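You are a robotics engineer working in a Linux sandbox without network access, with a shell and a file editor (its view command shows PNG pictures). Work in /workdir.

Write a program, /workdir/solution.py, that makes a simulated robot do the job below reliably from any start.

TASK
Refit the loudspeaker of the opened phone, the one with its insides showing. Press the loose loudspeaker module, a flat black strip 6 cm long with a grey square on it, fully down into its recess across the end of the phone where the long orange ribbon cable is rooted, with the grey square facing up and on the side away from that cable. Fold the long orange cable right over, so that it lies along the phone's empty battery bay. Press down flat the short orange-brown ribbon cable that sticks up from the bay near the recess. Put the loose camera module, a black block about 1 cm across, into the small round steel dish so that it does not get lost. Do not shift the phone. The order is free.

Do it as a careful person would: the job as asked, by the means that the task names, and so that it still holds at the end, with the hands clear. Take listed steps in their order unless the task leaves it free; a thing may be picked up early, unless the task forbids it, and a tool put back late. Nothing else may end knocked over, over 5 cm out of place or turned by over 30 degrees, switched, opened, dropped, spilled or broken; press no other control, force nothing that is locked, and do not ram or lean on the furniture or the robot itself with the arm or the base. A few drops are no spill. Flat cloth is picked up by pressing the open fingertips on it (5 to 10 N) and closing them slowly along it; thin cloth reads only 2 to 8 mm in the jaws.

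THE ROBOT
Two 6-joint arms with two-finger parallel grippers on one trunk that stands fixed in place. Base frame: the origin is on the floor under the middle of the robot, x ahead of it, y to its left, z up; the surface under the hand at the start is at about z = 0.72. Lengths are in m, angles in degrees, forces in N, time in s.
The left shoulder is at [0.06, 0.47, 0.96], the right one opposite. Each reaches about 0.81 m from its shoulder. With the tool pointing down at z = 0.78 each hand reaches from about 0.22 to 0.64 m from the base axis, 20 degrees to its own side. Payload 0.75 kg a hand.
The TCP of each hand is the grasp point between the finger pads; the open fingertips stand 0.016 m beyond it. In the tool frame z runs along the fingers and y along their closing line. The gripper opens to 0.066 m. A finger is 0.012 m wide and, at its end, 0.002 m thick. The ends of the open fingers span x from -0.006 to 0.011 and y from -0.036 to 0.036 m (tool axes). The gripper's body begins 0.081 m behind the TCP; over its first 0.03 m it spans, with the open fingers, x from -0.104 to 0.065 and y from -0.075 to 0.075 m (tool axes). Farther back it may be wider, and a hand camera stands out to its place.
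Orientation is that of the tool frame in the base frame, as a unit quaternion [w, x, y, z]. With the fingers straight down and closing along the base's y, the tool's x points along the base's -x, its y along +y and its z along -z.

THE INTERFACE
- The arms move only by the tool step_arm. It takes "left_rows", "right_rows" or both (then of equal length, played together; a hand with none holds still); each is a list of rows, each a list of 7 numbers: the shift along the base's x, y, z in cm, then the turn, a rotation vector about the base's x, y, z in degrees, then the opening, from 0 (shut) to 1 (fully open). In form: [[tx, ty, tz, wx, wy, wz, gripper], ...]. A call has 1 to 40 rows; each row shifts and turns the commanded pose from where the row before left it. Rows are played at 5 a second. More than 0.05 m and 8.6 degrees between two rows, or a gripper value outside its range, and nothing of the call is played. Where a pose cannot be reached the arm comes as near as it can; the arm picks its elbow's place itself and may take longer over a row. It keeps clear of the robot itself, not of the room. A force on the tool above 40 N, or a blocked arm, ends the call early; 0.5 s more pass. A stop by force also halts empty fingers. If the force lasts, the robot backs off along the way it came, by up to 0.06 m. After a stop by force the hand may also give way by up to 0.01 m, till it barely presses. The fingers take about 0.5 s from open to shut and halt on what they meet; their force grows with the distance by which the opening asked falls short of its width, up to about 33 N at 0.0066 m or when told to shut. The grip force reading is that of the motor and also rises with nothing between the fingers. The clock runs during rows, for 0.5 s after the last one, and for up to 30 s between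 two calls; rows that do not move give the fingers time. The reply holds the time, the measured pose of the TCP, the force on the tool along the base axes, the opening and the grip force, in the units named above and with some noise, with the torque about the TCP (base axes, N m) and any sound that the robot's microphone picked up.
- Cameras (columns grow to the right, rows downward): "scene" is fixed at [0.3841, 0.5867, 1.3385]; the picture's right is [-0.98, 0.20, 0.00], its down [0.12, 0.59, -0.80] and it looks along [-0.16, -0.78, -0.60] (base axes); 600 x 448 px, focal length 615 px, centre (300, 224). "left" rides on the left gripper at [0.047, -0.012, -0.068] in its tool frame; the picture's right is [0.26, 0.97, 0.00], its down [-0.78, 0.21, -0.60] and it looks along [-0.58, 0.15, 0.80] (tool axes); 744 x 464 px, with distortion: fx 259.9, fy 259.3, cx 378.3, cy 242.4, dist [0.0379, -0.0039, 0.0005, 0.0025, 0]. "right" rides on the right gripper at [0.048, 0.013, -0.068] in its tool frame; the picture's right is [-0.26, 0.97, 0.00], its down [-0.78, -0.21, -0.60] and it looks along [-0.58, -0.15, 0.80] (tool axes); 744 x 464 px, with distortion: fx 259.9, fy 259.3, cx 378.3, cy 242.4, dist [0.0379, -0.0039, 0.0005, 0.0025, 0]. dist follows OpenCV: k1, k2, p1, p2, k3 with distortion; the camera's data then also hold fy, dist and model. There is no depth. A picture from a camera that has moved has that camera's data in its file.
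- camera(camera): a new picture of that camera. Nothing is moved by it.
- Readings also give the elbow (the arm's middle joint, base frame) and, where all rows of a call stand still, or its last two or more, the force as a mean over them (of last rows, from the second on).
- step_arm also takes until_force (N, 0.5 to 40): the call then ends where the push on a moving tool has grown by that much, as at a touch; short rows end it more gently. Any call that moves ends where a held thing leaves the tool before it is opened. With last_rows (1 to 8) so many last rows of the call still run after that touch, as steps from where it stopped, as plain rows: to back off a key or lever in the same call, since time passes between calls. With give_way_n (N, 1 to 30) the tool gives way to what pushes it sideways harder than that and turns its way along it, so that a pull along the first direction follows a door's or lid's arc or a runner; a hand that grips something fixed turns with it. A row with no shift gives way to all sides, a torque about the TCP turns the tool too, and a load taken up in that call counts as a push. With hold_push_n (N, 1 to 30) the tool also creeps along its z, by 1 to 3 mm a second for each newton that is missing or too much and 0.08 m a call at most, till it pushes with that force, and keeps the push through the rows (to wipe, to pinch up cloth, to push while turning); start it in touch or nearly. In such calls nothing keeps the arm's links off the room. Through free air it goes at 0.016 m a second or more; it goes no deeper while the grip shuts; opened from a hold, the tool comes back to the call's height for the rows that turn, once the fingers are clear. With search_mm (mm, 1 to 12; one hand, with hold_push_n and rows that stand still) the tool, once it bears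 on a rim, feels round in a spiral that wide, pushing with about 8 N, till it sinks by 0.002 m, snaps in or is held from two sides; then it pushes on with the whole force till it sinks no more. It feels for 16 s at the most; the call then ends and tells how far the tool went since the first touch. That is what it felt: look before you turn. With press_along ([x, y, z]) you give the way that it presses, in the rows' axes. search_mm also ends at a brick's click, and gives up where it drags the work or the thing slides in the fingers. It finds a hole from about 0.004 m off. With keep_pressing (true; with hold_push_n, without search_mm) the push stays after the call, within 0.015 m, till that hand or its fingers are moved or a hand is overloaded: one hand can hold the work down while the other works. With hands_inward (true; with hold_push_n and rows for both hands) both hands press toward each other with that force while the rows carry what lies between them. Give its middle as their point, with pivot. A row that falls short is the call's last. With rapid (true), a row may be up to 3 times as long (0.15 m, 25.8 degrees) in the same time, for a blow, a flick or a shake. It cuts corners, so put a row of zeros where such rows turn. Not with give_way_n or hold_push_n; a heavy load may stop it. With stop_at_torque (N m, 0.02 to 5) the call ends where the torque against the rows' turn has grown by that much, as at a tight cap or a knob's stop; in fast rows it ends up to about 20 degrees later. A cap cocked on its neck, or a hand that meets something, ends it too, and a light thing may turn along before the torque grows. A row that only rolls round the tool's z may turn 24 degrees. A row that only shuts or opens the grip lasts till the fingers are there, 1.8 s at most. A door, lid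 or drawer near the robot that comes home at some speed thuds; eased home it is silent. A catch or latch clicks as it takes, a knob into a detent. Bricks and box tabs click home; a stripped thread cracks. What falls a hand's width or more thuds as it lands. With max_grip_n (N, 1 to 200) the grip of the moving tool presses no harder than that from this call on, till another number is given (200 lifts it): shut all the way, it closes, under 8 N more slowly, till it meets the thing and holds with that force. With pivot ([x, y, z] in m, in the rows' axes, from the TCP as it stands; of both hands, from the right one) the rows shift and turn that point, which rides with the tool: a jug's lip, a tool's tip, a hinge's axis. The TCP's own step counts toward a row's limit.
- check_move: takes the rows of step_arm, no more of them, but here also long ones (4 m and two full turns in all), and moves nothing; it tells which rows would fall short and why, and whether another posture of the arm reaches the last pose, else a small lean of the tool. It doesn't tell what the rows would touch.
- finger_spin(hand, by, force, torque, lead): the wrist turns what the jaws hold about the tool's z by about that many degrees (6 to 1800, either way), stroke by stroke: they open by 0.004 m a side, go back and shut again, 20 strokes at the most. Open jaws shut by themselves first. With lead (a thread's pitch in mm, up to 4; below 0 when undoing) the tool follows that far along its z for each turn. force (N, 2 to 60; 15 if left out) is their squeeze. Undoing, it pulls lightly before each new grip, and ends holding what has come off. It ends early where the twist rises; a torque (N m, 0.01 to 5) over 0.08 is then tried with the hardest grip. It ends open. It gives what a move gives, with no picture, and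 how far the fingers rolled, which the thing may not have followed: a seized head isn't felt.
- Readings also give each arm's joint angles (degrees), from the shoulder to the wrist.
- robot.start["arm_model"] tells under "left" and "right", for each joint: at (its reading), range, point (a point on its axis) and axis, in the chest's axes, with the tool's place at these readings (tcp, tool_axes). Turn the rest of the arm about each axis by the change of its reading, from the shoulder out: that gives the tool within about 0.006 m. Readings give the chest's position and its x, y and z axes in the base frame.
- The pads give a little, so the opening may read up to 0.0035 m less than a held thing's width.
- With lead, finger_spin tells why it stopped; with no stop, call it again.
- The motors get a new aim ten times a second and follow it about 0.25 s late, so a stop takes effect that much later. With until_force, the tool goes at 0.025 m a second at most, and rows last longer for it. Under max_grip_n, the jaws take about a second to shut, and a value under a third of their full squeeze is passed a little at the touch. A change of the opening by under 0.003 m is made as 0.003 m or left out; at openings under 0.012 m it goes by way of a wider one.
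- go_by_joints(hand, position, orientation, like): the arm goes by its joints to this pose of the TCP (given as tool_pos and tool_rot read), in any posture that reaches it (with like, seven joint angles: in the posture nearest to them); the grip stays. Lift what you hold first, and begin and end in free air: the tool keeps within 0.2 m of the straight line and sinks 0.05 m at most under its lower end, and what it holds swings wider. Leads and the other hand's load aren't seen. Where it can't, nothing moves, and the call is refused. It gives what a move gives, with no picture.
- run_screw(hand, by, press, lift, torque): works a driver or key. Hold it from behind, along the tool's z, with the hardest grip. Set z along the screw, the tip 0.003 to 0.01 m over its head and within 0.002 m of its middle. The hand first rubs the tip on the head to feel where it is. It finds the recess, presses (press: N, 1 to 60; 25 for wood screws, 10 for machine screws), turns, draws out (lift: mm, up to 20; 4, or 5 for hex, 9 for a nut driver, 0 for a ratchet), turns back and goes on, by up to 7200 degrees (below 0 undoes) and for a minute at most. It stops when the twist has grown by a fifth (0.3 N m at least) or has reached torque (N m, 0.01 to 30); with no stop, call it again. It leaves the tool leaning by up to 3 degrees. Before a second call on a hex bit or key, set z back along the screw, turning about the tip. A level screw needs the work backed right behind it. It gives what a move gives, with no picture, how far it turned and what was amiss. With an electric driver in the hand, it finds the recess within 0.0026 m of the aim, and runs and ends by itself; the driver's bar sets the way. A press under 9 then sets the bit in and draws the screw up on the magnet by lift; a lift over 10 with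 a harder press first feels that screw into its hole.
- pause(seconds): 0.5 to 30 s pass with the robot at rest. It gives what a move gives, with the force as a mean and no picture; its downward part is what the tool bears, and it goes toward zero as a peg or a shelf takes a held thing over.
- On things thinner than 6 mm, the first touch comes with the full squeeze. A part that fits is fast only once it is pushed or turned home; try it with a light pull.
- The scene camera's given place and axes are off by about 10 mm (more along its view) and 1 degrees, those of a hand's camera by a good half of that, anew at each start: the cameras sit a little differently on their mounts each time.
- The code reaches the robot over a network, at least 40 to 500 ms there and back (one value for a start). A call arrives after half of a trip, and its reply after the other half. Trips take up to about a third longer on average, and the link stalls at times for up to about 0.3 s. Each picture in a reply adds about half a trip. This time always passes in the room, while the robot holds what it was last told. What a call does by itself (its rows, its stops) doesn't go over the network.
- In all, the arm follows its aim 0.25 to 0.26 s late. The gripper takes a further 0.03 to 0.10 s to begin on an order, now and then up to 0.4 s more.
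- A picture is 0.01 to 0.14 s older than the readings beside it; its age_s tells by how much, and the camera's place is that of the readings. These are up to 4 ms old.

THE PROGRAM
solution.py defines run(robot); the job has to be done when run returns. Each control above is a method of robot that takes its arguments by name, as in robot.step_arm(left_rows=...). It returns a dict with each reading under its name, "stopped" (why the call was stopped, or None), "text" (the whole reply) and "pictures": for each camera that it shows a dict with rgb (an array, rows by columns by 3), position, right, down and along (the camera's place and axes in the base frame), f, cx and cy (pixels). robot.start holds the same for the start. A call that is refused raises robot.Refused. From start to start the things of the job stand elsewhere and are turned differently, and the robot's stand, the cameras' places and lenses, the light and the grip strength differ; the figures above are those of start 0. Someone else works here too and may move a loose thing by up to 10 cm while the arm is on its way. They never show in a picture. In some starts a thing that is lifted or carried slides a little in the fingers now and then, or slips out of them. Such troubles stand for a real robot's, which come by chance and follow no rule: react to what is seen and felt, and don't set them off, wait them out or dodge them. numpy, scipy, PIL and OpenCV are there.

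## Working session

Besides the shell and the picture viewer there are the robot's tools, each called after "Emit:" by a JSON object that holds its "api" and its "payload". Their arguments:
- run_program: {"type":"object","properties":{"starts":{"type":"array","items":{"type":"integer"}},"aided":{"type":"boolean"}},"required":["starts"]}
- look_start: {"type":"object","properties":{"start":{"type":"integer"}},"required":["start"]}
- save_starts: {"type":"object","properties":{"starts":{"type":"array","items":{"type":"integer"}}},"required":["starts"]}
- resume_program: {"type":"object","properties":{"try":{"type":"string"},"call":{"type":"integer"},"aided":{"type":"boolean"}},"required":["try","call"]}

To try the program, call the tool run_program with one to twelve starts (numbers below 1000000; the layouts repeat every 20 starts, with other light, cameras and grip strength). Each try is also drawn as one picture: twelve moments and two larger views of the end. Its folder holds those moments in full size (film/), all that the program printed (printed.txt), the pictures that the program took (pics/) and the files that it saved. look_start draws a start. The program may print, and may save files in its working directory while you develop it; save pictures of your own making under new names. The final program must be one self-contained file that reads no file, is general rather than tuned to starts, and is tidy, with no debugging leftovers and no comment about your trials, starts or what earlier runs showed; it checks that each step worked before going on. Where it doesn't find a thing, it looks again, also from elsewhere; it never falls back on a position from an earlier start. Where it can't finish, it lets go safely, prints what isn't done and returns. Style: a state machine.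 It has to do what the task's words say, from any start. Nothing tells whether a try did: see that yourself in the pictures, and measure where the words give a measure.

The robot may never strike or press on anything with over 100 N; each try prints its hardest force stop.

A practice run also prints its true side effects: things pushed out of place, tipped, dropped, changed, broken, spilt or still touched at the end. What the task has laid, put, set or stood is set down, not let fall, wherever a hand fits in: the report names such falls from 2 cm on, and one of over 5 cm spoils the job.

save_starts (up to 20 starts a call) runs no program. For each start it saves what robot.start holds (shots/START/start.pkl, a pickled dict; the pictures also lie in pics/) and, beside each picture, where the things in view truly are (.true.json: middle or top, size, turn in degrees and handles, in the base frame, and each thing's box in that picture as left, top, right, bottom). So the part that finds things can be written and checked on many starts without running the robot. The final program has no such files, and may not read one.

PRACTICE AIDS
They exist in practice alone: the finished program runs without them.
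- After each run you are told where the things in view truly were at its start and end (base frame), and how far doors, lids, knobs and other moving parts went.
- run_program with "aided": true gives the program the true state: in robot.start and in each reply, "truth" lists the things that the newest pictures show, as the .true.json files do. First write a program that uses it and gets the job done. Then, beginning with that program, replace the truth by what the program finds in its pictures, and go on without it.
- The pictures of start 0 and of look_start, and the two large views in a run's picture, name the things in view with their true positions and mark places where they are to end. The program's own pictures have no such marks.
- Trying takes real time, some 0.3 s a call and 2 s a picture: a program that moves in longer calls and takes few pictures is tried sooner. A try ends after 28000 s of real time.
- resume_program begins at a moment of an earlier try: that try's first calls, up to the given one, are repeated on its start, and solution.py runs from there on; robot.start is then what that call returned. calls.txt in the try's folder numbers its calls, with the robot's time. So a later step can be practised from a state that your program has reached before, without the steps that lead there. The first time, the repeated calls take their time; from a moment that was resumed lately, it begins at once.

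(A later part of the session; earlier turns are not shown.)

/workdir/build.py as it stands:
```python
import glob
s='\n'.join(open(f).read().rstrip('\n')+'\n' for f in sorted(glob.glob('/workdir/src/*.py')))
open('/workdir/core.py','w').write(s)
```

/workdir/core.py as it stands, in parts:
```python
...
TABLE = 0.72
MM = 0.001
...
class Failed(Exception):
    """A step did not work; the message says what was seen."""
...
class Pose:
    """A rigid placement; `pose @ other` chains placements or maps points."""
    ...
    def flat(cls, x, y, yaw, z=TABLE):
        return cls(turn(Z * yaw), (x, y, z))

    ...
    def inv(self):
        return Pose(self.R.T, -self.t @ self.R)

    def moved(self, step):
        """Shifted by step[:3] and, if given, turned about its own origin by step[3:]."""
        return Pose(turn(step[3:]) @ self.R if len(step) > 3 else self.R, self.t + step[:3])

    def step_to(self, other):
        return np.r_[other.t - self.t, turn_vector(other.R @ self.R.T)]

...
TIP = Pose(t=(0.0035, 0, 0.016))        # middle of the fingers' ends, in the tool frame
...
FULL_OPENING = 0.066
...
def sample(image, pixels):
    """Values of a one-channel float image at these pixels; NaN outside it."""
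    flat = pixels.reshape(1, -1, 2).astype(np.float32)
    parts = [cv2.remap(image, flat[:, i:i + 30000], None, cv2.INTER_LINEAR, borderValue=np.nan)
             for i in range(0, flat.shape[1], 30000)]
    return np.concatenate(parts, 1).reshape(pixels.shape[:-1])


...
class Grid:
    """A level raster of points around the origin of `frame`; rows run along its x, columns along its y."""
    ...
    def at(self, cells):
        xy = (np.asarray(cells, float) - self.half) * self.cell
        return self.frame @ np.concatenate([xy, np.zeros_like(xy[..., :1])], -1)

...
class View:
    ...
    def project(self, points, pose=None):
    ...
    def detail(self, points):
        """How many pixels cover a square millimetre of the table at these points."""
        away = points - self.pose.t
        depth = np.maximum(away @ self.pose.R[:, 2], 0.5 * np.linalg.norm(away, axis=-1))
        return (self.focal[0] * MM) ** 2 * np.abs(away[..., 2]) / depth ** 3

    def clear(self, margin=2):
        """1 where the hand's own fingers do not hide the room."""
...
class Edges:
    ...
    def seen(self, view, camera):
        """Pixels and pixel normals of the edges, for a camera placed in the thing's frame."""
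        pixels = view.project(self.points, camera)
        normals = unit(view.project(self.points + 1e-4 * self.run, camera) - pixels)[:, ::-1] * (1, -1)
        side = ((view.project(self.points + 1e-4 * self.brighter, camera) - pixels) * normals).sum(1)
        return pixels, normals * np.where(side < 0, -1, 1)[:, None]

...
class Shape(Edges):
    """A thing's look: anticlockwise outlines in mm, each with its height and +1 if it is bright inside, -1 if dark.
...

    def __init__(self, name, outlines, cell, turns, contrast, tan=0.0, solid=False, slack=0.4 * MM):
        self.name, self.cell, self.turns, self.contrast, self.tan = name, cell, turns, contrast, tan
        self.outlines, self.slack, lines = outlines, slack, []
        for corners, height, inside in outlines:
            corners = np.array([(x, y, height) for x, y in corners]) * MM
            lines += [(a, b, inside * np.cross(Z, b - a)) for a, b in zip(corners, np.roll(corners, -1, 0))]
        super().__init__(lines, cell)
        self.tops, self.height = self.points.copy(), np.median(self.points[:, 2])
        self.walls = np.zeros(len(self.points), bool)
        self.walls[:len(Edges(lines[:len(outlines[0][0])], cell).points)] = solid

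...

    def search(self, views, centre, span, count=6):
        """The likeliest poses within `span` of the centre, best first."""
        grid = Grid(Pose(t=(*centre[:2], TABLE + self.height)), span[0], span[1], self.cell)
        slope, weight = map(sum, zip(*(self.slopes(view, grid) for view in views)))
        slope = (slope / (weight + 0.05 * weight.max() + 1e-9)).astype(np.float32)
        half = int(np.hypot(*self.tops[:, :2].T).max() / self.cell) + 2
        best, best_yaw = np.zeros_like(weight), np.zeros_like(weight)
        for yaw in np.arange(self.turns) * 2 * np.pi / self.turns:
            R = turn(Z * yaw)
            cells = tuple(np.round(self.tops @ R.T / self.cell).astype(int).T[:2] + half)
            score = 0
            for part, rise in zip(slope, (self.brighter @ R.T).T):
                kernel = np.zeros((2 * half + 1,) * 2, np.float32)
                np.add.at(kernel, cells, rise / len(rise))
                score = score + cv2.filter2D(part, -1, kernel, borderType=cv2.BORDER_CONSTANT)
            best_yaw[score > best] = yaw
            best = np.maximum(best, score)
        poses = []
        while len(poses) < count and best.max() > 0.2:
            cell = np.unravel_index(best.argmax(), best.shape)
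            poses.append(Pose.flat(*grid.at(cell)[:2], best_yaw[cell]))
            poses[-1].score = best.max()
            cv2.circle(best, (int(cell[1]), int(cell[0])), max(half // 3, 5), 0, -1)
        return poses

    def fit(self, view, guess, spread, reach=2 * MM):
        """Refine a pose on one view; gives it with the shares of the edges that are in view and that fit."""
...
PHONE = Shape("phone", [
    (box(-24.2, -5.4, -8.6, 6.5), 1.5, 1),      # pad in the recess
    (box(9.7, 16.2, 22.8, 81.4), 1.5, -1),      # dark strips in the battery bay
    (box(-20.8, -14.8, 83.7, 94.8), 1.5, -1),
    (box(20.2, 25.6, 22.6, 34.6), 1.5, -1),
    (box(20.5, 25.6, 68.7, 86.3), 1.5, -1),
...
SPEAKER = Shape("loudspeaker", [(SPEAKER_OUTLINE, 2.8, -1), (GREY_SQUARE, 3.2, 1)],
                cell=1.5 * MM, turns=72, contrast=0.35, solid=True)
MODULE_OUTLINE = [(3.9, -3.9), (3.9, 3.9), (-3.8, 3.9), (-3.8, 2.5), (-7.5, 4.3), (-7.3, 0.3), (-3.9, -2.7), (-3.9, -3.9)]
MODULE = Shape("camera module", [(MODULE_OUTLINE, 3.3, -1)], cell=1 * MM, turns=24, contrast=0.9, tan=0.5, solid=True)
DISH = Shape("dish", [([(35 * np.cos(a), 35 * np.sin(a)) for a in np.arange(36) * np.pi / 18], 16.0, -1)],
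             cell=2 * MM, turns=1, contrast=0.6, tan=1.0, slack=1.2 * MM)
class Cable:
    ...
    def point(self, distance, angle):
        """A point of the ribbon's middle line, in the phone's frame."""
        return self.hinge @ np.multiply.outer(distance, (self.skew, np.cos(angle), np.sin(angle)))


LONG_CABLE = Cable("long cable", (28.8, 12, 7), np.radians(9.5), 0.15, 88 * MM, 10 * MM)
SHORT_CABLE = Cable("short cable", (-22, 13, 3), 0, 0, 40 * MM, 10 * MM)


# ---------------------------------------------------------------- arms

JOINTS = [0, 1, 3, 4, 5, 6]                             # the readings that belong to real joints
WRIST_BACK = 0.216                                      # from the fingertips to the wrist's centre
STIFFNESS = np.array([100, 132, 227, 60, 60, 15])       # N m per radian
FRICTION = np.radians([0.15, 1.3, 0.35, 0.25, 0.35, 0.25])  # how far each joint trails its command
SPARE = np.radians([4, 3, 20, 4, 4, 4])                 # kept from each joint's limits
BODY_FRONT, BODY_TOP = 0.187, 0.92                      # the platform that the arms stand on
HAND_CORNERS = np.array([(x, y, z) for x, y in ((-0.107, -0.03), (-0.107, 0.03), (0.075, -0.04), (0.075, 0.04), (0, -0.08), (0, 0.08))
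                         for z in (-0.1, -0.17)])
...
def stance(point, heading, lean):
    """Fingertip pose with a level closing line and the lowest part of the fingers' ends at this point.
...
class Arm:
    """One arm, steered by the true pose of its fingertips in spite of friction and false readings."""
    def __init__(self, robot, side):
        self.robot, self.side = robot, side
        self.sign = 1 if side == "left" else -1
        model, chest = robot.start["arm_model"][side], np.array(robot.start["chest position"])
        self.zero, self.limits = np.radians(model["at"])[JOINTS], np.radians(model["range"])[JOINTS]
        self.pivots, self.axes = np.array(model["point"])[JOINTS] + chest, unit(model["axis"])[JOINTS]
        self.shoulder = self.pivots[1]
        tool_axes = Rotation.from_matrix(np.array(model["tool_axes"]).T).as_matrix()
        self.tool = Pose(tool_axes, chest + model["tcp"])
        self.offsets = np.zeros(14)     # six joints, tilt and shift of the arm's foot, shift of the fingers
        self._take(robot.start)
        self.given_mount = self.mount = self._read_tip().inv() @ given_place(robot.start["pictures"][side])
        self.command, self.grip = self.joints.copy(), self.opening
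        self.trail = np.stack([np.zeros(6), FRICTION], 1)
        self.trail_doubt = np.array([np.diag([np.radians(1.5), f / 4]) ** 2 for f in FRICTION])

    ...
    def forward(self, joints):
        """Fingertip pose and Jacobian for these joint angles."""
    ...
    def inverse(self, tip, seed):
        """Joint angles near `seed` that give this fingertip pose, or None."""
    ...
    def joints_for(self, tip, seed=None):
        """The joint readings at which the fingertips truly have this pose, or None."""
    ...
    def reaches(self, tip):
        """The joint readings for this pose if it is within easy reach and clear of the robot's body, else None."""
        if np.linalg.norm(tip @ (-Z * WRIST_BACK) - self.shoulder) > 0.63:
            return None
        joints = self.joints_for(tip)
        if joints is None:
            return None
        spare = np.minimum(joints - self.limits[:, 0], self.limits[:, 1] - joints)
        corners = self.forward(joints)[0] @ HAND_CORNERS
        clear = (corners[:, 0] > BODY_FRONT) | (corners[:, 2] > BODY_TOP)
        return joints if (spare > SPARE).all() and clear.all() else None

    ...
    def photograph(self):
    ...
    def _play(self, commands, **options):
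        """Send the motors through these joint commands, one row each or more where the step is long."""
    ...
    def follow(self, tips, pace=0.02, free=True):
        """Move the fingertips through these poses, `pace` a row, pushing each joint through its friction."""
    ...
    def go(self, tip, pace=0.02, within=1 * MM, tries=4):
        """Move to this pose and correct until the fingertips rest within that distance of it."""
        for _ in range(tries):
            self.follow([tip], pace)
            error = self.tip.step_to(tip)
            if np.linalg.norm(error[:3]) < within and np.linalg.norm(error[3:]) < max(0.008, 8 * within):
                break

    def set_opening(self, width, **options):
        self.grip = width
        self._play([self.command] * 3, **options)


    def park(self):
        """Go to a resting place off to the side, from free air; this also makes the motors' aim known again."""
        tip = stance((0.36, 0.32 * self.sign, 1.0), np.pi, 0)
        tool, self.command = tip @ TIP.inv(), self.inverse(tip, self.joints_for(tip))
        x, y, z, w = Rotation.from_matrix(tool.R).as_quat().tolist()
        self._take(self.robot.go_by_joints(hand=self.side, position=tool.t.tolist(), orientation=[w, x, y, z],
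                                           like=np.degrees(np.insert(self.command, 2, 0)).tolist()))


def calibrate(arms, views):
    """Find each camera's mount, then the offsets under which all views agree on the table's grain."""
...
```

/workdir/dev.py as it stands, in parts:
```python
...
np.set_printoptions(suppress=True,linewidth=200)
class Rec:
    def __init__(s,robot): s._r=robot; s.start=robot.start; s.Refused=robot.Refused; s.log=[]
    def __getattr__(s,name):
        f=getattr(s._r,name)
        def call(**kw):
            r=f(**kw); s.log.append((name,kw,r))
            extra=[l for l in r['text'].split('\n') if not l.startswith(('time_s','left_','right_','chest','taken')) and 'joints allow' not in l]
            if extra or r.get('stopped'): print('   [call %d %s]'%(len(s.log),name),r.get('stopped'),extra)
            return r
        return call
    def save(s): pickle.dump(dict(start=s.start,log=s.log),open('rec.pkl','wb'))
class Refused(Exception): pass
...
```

View /workdir/v/m.png

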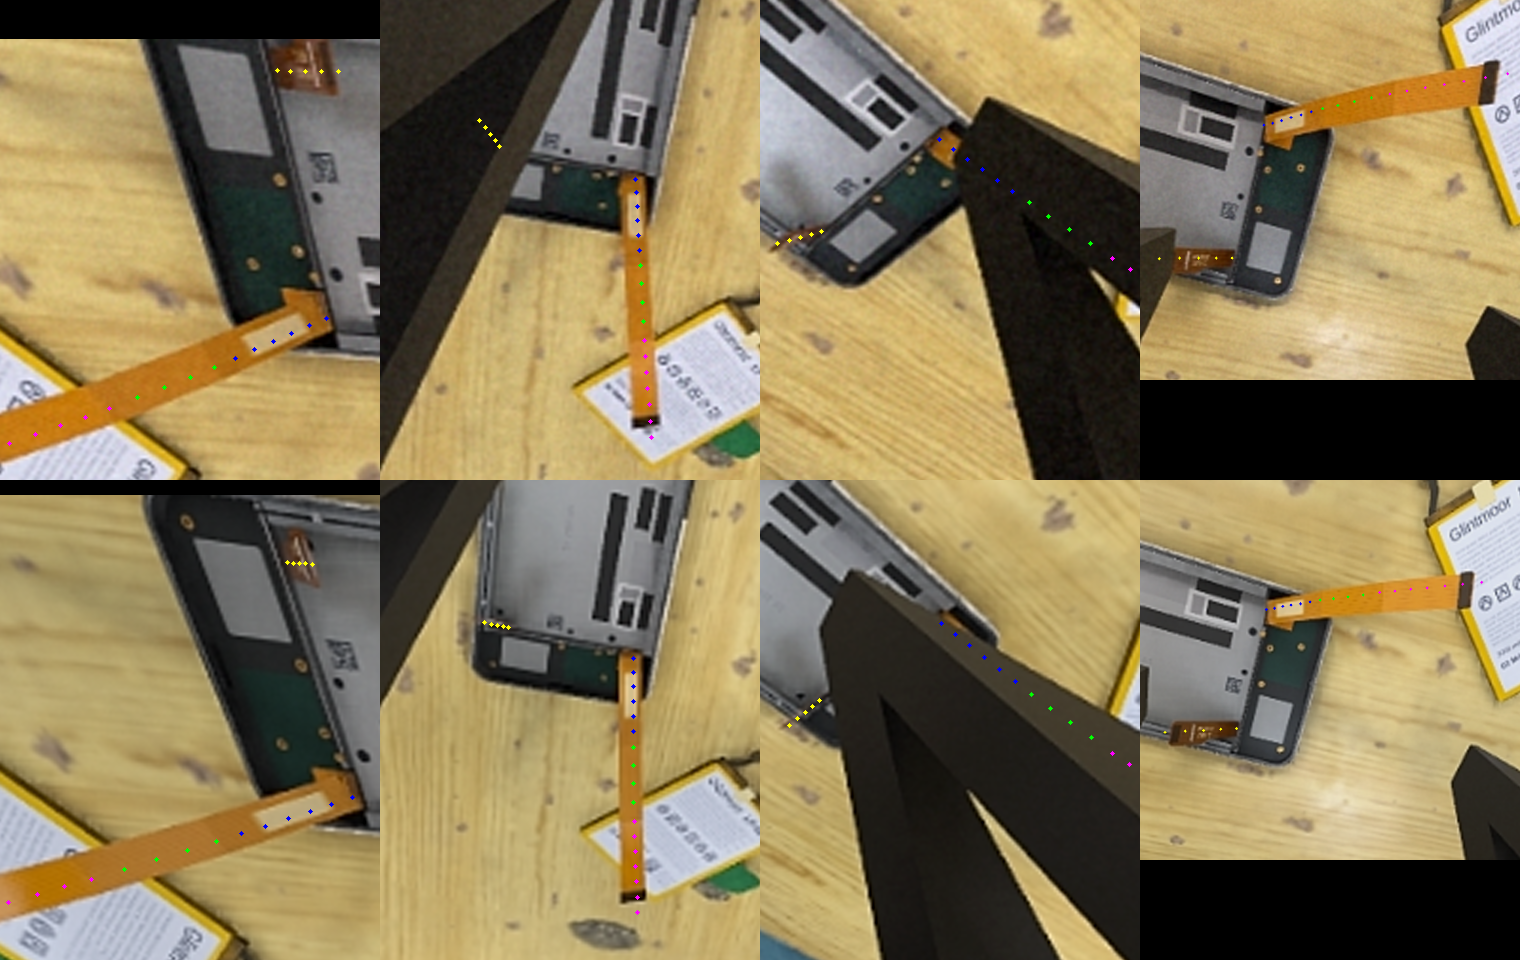

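```bash
cd /workdir
python3 - <<'E'
p='/workdir/src/25_things.py'; s=open(p).read()
s=s.replace('''    def search(self, views, centre, span, count=6):
        """The likeliest poses within `span` of the centre, best first."""
        grid = Grid(Pose(t=(*centre[:2], TABLE + self.height)), span[0], span[1], self.cell)''','''    def search(self, views, centre, span, count=4):
        """The likeliest level poses at the centre's height and within `span` of it, each with its score."""
        grid = Grid(Pose(t=centre + Z * self.height), span[0], span[1], self.cell)''')
s=s.replace('''            poses.append(Pose.flat(*grid.at(cell)[:2], best_yaw[cell]))
            poses[-1].score = best.max()
''','''            poses.append((Pose.flat(*grid.at(cell)[:2], best_yaw[cell], centre[2]), best.max()))
''')
s=s.replace('''

LYING =''','''
    def locate(self, views, centre, span):
        """The thing's pose as these views show it, or None."""
        best, best_merit = None, self.least
        for guess, score in self.search(views, np.array(centre), span):
            near = sorted(views, key=lambda view: -view.detail(guess.t))
            fits = [fit for fit in (self.fit(view, guess, LYING) for view in near) if fit[1] > 0.55][:3]
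            if fits and score + np.median([fit[2] for fit in fits]) > best_merit:
                best, best_merit = max(fits, key=lambda fit: fit[2])[0], score + np.median([fit[2] for fit in fits])
        return best


LYING =''')
s=s.replace("solid=False, slack=0.4 * MM):","solid=False, slack=0.4 * MM, least=1.1):").replace("self.outlines, self.slack, lines = outlines, slack, []","self.outlines, self.slack, self.least, lines = outlines, slack, least, []")
s=s.replace("contrast=0.9, tan=0.5, solid=True)","contrast=0.9, tan=0.5, solid=True, least=0.95)")
s=s.replace('0.15, 88 * MM, 10 * MM)','0.15, 88 * MM, 8 * MM)').replace('0, 0, 40 * MM, 10 * MM)','0, 0, 36 * MM, 10 * MM)')
s=s.replace('''(self.skew, np.cos(angle), np.sin(angle)))
''','''(self.skew, np.cos(angle), np.sin(angle)))

    def angle(self, views, phone):
        """The angle at which the ribbon's outer part best covers the orange in these views."""
        angles, scores = np.radians(np.arange(-4, 150)), []
        distances = np.linspace(0.45, 0.9, 12) * self.length
        line = np.array([self.point(distances, angle) for angle in angles])
        across = np.array([-0.8, -0.3, 0, 0.3, 0.8])[:, None, None, None] * self.width * X
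        for view in views:
            pixels = view.project(phone @ (line + across))
            orange = np.where(sample(view.clear(), pixels) > 0.99, np.clip(sample(view.red, pixels) / 0.25, 0, 1), np.nan)
            scores.append(np.nan_to_num(orange[1:4].mean(0) - orange[[0, 4]].mean(0) / 2, nan=0.15).mean(1))
        score = np.mean(scores, 0)
        return angles[score.argmax()], score.max()
''')
open(p,'w').write(s)
p='/workdir/src/30_arm.py'; s=open(p).read()
s=s.replace("clear = (corners[:, 0] > BODY_FRONT) | (corners[:, 2] > BODY_TOP)","clear = (corners[:, 0] > BODY_FRONT) | (corners[:, 2] > BODY_TOP)\n        clear &= (tip @ HAND_CORNERS)[:, 2] > TABLE + 0.028")
s=s.replace('''    def set_opening(self, width, **options):''','''    def touch_down(self, tip):
        """Lower the fingertips onto the surface that is expected at this pose, till they sink no farther."""
        self.follow([tip.moved(-Z * MM)], 3 * MM, free=False)
        for _ in range(4):
            before = self.tip.t[2]
            self._play([self.command + self._yield(-Z * 1.5)] * 2)
            if before - self.tip.t[2] < 0.3 * MM:
                return

    def _yield(self, force):
        """By how much the joints' commands must lead for the fingertips to exert this force."""
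        return self.forward(self.joints)[1][:3].T @ force / STIFFNESS

    def press(self, force):
        """Press straight down with this force and ease off again; tells whether a click was heard."""
        rest, lead = self.command, self._yield(-Z * force)
        self._play([rest + lead * share for share in (0.2, 0.4, 0.6, 0.8, 1, 1, 1, 1)])
        print('   press', force, self.force, (self.tip.t * 1000).round(1))
        clicked = "click" in self.reply["text"]
        self._play([rest + lead * share for share in (0.8, 0.6, 0.4, 0.2, 0)])
        return clicked

    def set_opening(self, width, **options):''')
open(p,'w').write(s)
E
cat > src/40_job.py <<'E'

# ---------------------------------------------------------------- the job

CLEAR = TABLE + 0.125       # fingertips at this height pass over a standing cable
CARRY = TABLE + 0.026       # things are carried just over the dish's rim, so that a slip is no fall
RIM = 7 * MM                # the phone's rim, over the table
RECESS = 1.5 * MM           # the floor of the recess
DISH_FLOOR = 1.5 * MM
BENCH, BENCH_SPAN = (0.44, 0, TABLE), (0.24, 0.34)
LEANS = np.radians(np.arange(-40, 31, 5))
# Fingertips' place (y toward the hand's own side), heading (toward the other side) and lean, in degrees.
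SURVEY = [((0.38, 0.10, 0.91), -170, 0), ((0.40, 0.10, 0.89), -90, 10), ((0.42, 0.10, 0.89), 10, 25),
          ((0.50, 0.02, 0.88), 25, 35), ((0.38, -0.02, 0.87), 20, 25), ((0.38, 0.08, 0.86), -25, 0)]
LOOKOUTS = [((0.33, 0.12, 0.93), 0, 20), ((0.46, 0.14, 0.93), -20, 20), ((0.44, 0.02, 0.90), 20, 30)]


def awkward(lean):
    """Cost of a lean: a little toward the camera's side gives the best view."""
    return abs(lean - 0.1) + max(-lean, 0)


def hover(tip, height=CLEAR):
    """The pose drawn back along the fingers to this height."""
    return tip @ Pose(t=Z * min((height - tip.t[2]) / tip.R[2, 2], 0))


class Job:
    def __init__(self, robot):
        self.arms = [Arm(robot, "left"), Arm(robot, "right")]
        self.arm, self.places, self.bench = None, {}, []

    # -- getting about

    def choose(self, options):
        """Of these (cost, poses, ...) options, the cheapest whose poses one arm reaches without unwinding its wrist."""
        for option in sorted(options, key=lambda option: option[0]):
            poses = option[1]
            for arm in sorted(self.arms, key=lambda a: max(np.linalg.norm(p.t - a.shoulder) for p in poses)):
                joints = list(itertools.takewhile(lambda q: q is not None, map(arm.reaches, poses + [hover(poses[0])])))
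                if len(joints) > len(poses) and np.ptp(np.array(joints)[:, 5]) < 1.2 * np.pi:
                    return (arm, *option[1:])
        return None

    def rise(self):
        """Draw the working hand straight up, then back to a clear height."""
        tip = self.arm.tip
        if tip.t[2] < CLEAR - 0.01:
            lifted = tip.moved(Z * max(CARRY - tip.t[2], 0))
            self.arm.follow([lifted, hover(lifted)], 0.012)

    def use(self, arm):
        """Make this arm the working one, or neither; the other goes out of the way."""
        if self.arm not in (arm, None):
            self.rise()
            self.arm.follow([stance((0.38, 0.1 * self.arm.sign, 0.93), self.arm.tip.yaw, 0), self.arm.rest], 0.04)
        elif self.arm is None and arm:
            pass
        if arm and arm is not self.arm:
            arm.follow([stance((0.38, 0.1 * arm.sign, 0.93), np.pi, 0)], 0.04)
        self.arm = arm

    def come_over(self, arm, tip, opening):
        self.use(arm)
        self.rise()
        arm.grip = opening
        arm.follow([hover(tip)], 0.03)

    # -- looking

    def tour(self, arm, stations):
        views = []
        for (x, y, z), heading, lean in stations:
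            self.come_over(arm, stance((x, y * arm.sign, z), -arm.sign * np.radians(heading), np.radians(lean)), FULL_OPENING)
            views.append(arm.photograph())
        return views

    def find(self, shape):
        """Where the thing was last seen; if that is not known, look for it from above with either hand."""
        for arm in sorted(self.arms, key=lambda arm: arm is not self.arm):
            if self.places.get(shape) is None:
                self.bench = self.tour(arm, LOOKOUTS)
                self.places[shape] = shape.locate(self.bench, BENCH, BENCH_SPAN)
        if self.places[shape] is None:
            raise Failed(f"the {shape.name} is not to be seen")
        return self.places[shape]

    def spot(self, shape):
        """Look at a thing from where the hand is; gives the view, and how far the thing is from where it was."""
        view, was = self.arm.photograph(), self.places[shape]
        pose, visible, agreeing = shape.fit(view, Pose.flat(*was.t[:2], was.yaw), LYING)
        if visible < 0.35 or agreeing < 0.75 or shape is MODULE:
            pose = shape.locate([view], (*was.t[:2], TABLE), (0.14, 0.14))
        self.places[shape] = pose
        if pose is None:
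            raise Failed(f"the {shape.name} is not where it was")
        print('   spot', shape.name, (pose.t * 1000).round(1), np.degrees(pose.yaw).round(1), round(visible, 2), round(agreeing, 2))
        return view, np.linalg.norm(pose.t - was.t)

    def survey(self):
        for arm in self.arms:
            arm.park()
        self.bench = [view for arm in self.arms for view in self.tour(arm, SURVEY)]
        print(calibrate(self.arms, self.bench))
        self.places = {shape: shape.locate(self.bench, BENCH, BENCH_SPAN) for shape in (PHONE, SPEAKER, MODULE, DISH)}

    # -- cables

    def on_phone(self, points, turn_by=0.0, leans=LEANS):
        """Options for taking the fingertips through these points of the phone's frame, closing along its length."""
        phone = self.find(PHONE)
        return [(awkward(lean), [stance(p, phone.yaw + turn_by + flip, lean) for p in phone @ np.array(points)], flip, lean)
                for flip in (0, np.pi) for lean in leans]

    def stroke(self, points, opening):
        """Look at the phone from above the first point, then sweep the fingertips through all of them."""
        plan = self.choose(self.on_phone([points[0], points[len(points) // 2], points[-1]]))
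        if plan is None:
            raise Failed("the cable is out of reach")
        arm, poses, flip, lean = plan
        self.come_over(arm, poses[0], opening)
        if self.spot(PHONE)[1] > 0.01:
            raise Failed("the phone has been moved")
        phone = self.places[PHONE]
        poses = [stance(point, phone.yaw + flip, lean) for point in phone @ np.array(points)]
        arm.go(poses[0].moved(Z * 0.03), 0.015, 2 * MM)
        arm.go(poses[0], 0.01, 1.5 * MM)
        arm.follow(poses[1:-1], 5 * MM)
        print('   stroke', arm.side, np.degrees([flip, lean]), (arm.tip.step_to(poses[-2])[:3] * 1000).round(1))
        for _ in range(3):
            arm.follow(poses[-1:], 3 * MM, free=False)
            print('   stroke end', (arm.tip.step_to(poses[-1])[:3] * 1000).round(1))
            if arm.tip.t[2] < poses[-1].t[2] + 0.5 * MM:
                break
        self.rise()

    def raise_long_cable(self):
        """Straddle the overhanging cable and push its end past upright with the inner face of one finger."""
        points = []
        for angle in np.radians(np.arange(150, 55, -8)):
            below_end = 18 * MM * np.clip((angle - 1.2) / 0.4, 0, 1)
            distance = LONG_CABLE.length - 18 * MM + below_end
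            points.append(LONG_CABLE.point(distance, angle) - Z * below_end * 0.8 + Y * FULL_OPENING / 2)
        self.stroke(points, FULL_OPENING)

    def lay_down(self, cable, start):
        """Follow the cable's arc down with the shut fingers."""
        distance = 0.8 * cable.length
        angles = np.r_[np.arange(start, 6 * MM / distance, -5 * MM / distance), 4 * MM / distance, 0]
        self.stroke([cable.point(distance, angle) for angle in angles], 0)

    def cable_angle(self, cable):
        points = [cable.point(0.5 * cable.length, 0) + Z * 0.11]
        arm, poses, *_ = self.choose(self.on_phone(points))
        self.come_over(arm, poses[0], FULL_OPENING)
        view, _ = self.spot(PHONE)
        angle, score = cable.angle([view], self.places[PHONE])
        print('   angle', cable.name, np.degrees(angle), round(score, 2))
        return angle
E
python3 - <<'E'
p='/workdir/src/30_arm.py'; s=open(p).read()
s=s.replace("        tip = stance((0.36, 0.32 * self.sign, 1.0), np.pi, 0)\n        tool, self.command = tip @ TIP.inv(), self.inverse(tip, self.joints_for(tip))","        tool, self.command = self.rest @ TIP.inv(), self.inverse(self.rest, self.joints_for(self.rest))")
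s=s.replace("        self.shoulder = self.pivots[1]\n","        self.shoulder, self.rest = self.pivots[1], stance((0.36, 0.32 * self.sign, 1.0), np.pi, 0)\n")
open(p,'w').write(s)
p='/workdir/dev.py'; s=open(p).read()
s=s.replace("            return r\n        return call\n    def save","""            s.watch(r)
            return r
        return call
    def watch(s,r):
        out=[]
        for t in r.get('truth') or []:
            k=SHORT.get(t['name'])
            if not k: continue
            val=t['now'] if 'now' in t else (*(t.get('centre') or t['top']),t.get('yaw'),t.get('tilt'))
            if s.seen.get(k)!=val: out.append(f'{k}={val}'); s.seen[k]=val
        if out: print('   [call %d truth]'%len(s.log),' '.join(out))
    def save""")
s=s.replace("s.log=[]","s.log=[]; s.seen={}")
s=s.replace("class Rec:","SHORT={'old loudspeaker module':'spk','phone speaker seat':'seat','wide orange flat cable':'root','wide cable middle':'mid','wide cable plug':'plug','short brown flat cable':'short','front camera module':'mod','steel screw dish':'dish'}\nclass Rec:")
open(p,'w').write(s)
E
python3 build.py; cat > solution.py <<'E'
import sys,time; sys.path.insert(0,'/workdir')
from core import *
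from dev import *
def run(robot):
    R=Rec(robot)
    try: body(R)
    finally: R.save()
def body(robot):
    J=Job(robot); J.survey()
    print({k.name:None if v is None else v.t.round(3) for k,v in J.places.items()})
    print([c.angle(J.bench,J.places[PHONE]) for c in (LONG_CABLE,SHORT_CABLE)])
    J.raise_long_cable(); J.cable_angle(LONG_CABLE)
    J.lay_down(LONG_CABLE,np.radians(100)); J.cable_angle(LONG_CABLE)
    J.lay_down(SHORT_CABLE,np.radians(80)); J.cable_angle(SHORT_CABLE)
    J.use(None)
E
```

```text
(no output)
```

Emit:
{"api": "run_program", "payload": {"starts": [1], "aided": true}}

```text
start 1: the program crashed; ended at 74 s after 32 calls; force stops 0; side effects: none; picture: runs/010_start1/film.png
truly, at the start (base frame, m): old loudspeaker module middle [0.487, 0.05, 0.722], turned -90.0 degrees; phone speaker seat top [0.342, -0.028, 0.722], turned -92.0 degrees; wide orange flat cable middle [0.375, -0.025, 0.742], turned to 60.0 degrees (shut 0.0, open 180.0); short brown flat cable middle [0.321, -0.002, 0.738], turned to 52.0 degrees (shut 0.0, open 100.0); front camera module middle [0.427, 0.03, 0.722], turned -126.0 degrees; steel screw dish middle [0.546, -0.02, 0.728], turned 23.0 degrees; wide cable plug middle [0.389, -0.062, 0.791], turned to -11.0 degrees (shut -25.0, open 1.0); wide cable middle middle [0.382, -0.042, 0.768], turned to -7.1 degrees (shut -25.0, open 1.0); old phone battery middle [0.408, -0.116, 0.722], turned -136.0 degrees; old phone battery pull tab middle [0.436, -0.144, 0.722], turned to -9.0 degrees (shut -9.0, open 180.0); old phone battery lead middle [0.43, -0.065, 0.723], turned to -0.1 degrees (shut -10.0, open 170.0); fine tweezer leaf middle [0.335, 0.168, 0.724], turned to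 8.2 degrees (shut 0.0, open 8.0); fine tweezers middle [0.343, 0.175, 0.724], turned 1.0 degrees; opened phone middle [0.346, 0.033, 0.724], turned -92.0 degrees; new phone battery lead middle [0.567, -0.201, 0.723], turned to -0.1 degrees (shut -10.0, open 170.0); precision screwdriver middle [0.389, 0.194, 0.726], turned -37.0 degrees
truly, at the end (base frame, m): old loudspeaker module middle [0.487, 0.05, 0.722], turned -90.0 degrees; phone speaker seat top [0.342, -0.028, 0.722], turned -92.0 degrees; wide orange flat cable middle [0.375, -0.025, 0.742], turned to 60.0 degrees (shut 0.0, open 180.0); short brown flat cable middle [0.321, -0.002, 0.738], turned to 52.0 degrees (shut 0.0, open 100.0); front camera module middle [0.427, 0.03, 0.722], turned -126.0 degrees; steel screw dish middle [0.546, -0.02, 0.728], turned 23.0 degrees; wide cable plug middle [0.389, -0.062, 0.791], turned to -11.0 degrees (shut -25.0, open 1.0); wide cable middle middle [0.382, -0.042, 0.768], turned to -7.1 degrees (shut -25.0, open 1.0); old phone battery lead middle [0.43, -0.065, 0.723], turned to -0.1 degrees (shut -10.0, open 170.0); old phone battery middle [0.408, -0.116, 0.722], turned -136.0 degrees; old phone battery pull tab middle [0.436, -0.144, 0.722], turned to -9.0 degrees (shut -9.0, open 180.0); opened phone middle [0.346, 0.033, 0.724], turned -92.0 degrees; small steel bracket middle [0.442, 0.07, 0.72], turned -90.0 degrees; swivel cap middle [0.435, 0.158, 0.728], turned to 0.0 degrees (shut 0.0, open 360.0); fine tweezer leaf middle [0.335, 0.168, 0.724], turned to 8.2 degrees (shut 0.0, open 8.0); fine tweezers middle [0.343, 0.175, 0.724], turned 1.0 degrees
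truly, parts that move: wide orange flat cable turns from 0 (shut) to 180 (open) degrees: 60 at the start, 60 to 60 on the way, 60 at the end; short brown flat cable turns from 0 (shut) to 100 (open) degrees: 52 at the start, 52 to 52 on the way, 52 at the end; wide cable plug turns from -25 (shut) to 1 (open) degrees: -11 at the start, -11 to -11 on the way, -11 at the end; wide cable middle turns from -25 (shut) to 1 (open) degrees: -7.1 at the start, -7.1 to -7.1 on the way, -7.1 at the end; old phone battery pull tab turns from -9 (shut) to 180 (open) degrees: -9 at the start, -9 to -9 on the way, -9 at the end; old phone battery lead turns from -10 (shut) to 170 (open) degrees: -0.1 at the start, -0.1 to -0.1 on the way, -0.1 at the end; fine tweezer leaf turns from 0 (shut) to 8 (open) degrees: 8.2 at the start, 8.2 to 8.2 on the way, 8.2 at the end; new phone battery lead turns from -10 (shut) to 170 (open) degrees: -0.1 at the start, -0.1 to -0.1 on the way, -0.1 at the end
   [call 1 truth] spk=(0.487, 0.05, 0.722, -90.0, 0) seat=(0.342, -0.028, 0.722, -92.0, None) root=60.0 short=52.0 mod=(0.427, 0.03, 0.722, -126.0, 0) dish=(0.546, -0.02, 0.728, 23.0, 0) plug=-11.0 mid=-7.1
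(np.float64(0.2102600345673278), [107, 138, 158, 160, 171, 154])
{'phone': array([ 0.343, -0.025,  0.72 ]), 'loudspeaker': array([0.487, 0.053, 0.72 ]), 'camera module': array([0.426, 0.031, 0.72 ]), 'dish': array([ 0.545, -0.017,  0.72 ])}
[(np.float64(2.1642082724729685), np.float32(0.64037484)), (np.float64(0.9424777960769379), np.float32(0.59751314))]
Traceback (most recent call last):
  File "solution.py", line 6, in run
    try: body(R)
         ~~~~^^^
  File "solution.py", line 12, in body
    J.raise_long_cable(); J.cable_angle(LONG_CABLE)
    ~~~~~~~~~~~~~~~~~~^^
  File "/workdir/core.py", line 887, in raise_long_cable
    self.stroke(points, FULL_OPENING)
    ~~~~~~~~~~~^^^^^^^^^^^^^^^^^^^^^^
  File "/workdir/core.py", line 865, in stroke
    if self.spot(PHONE)[1] > 0.01:
       ~~~~~~~~~^^^^^^^
  File "/workdir/core.py", line 839, in spot
    raise Failed(f"the {shape.name} is not where it was")
core.Failed: the phone is not where it was
```

```bash
cd /workdir && ls && wc -l src/*.py
```

```text
__pycache__
ba0.py
ba1.pkl
ba1.py
build.py
cache
cache.py
collect.py
core.py
dev.py
em.py
fing.py
g1.py
g2.py
id0.py
id1.py
id2.py
id3.py
lay.py
lib.py
load.py
mont.py
pics
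plot.py
runs
shots
show.py
solution.py
src
start0
t1.py
t10.py
t11.py
t12.py
t2.py
t3.py
t4.py
t5.py
t6.py
t7.py
t8.py
t9.py
v
vis.py
   81 src/10_geometry.py
  258 src/20_views.py
  142 src/25_things.py
  261 src/30_arm.py
  158 src/40_job.py
  900 total
```

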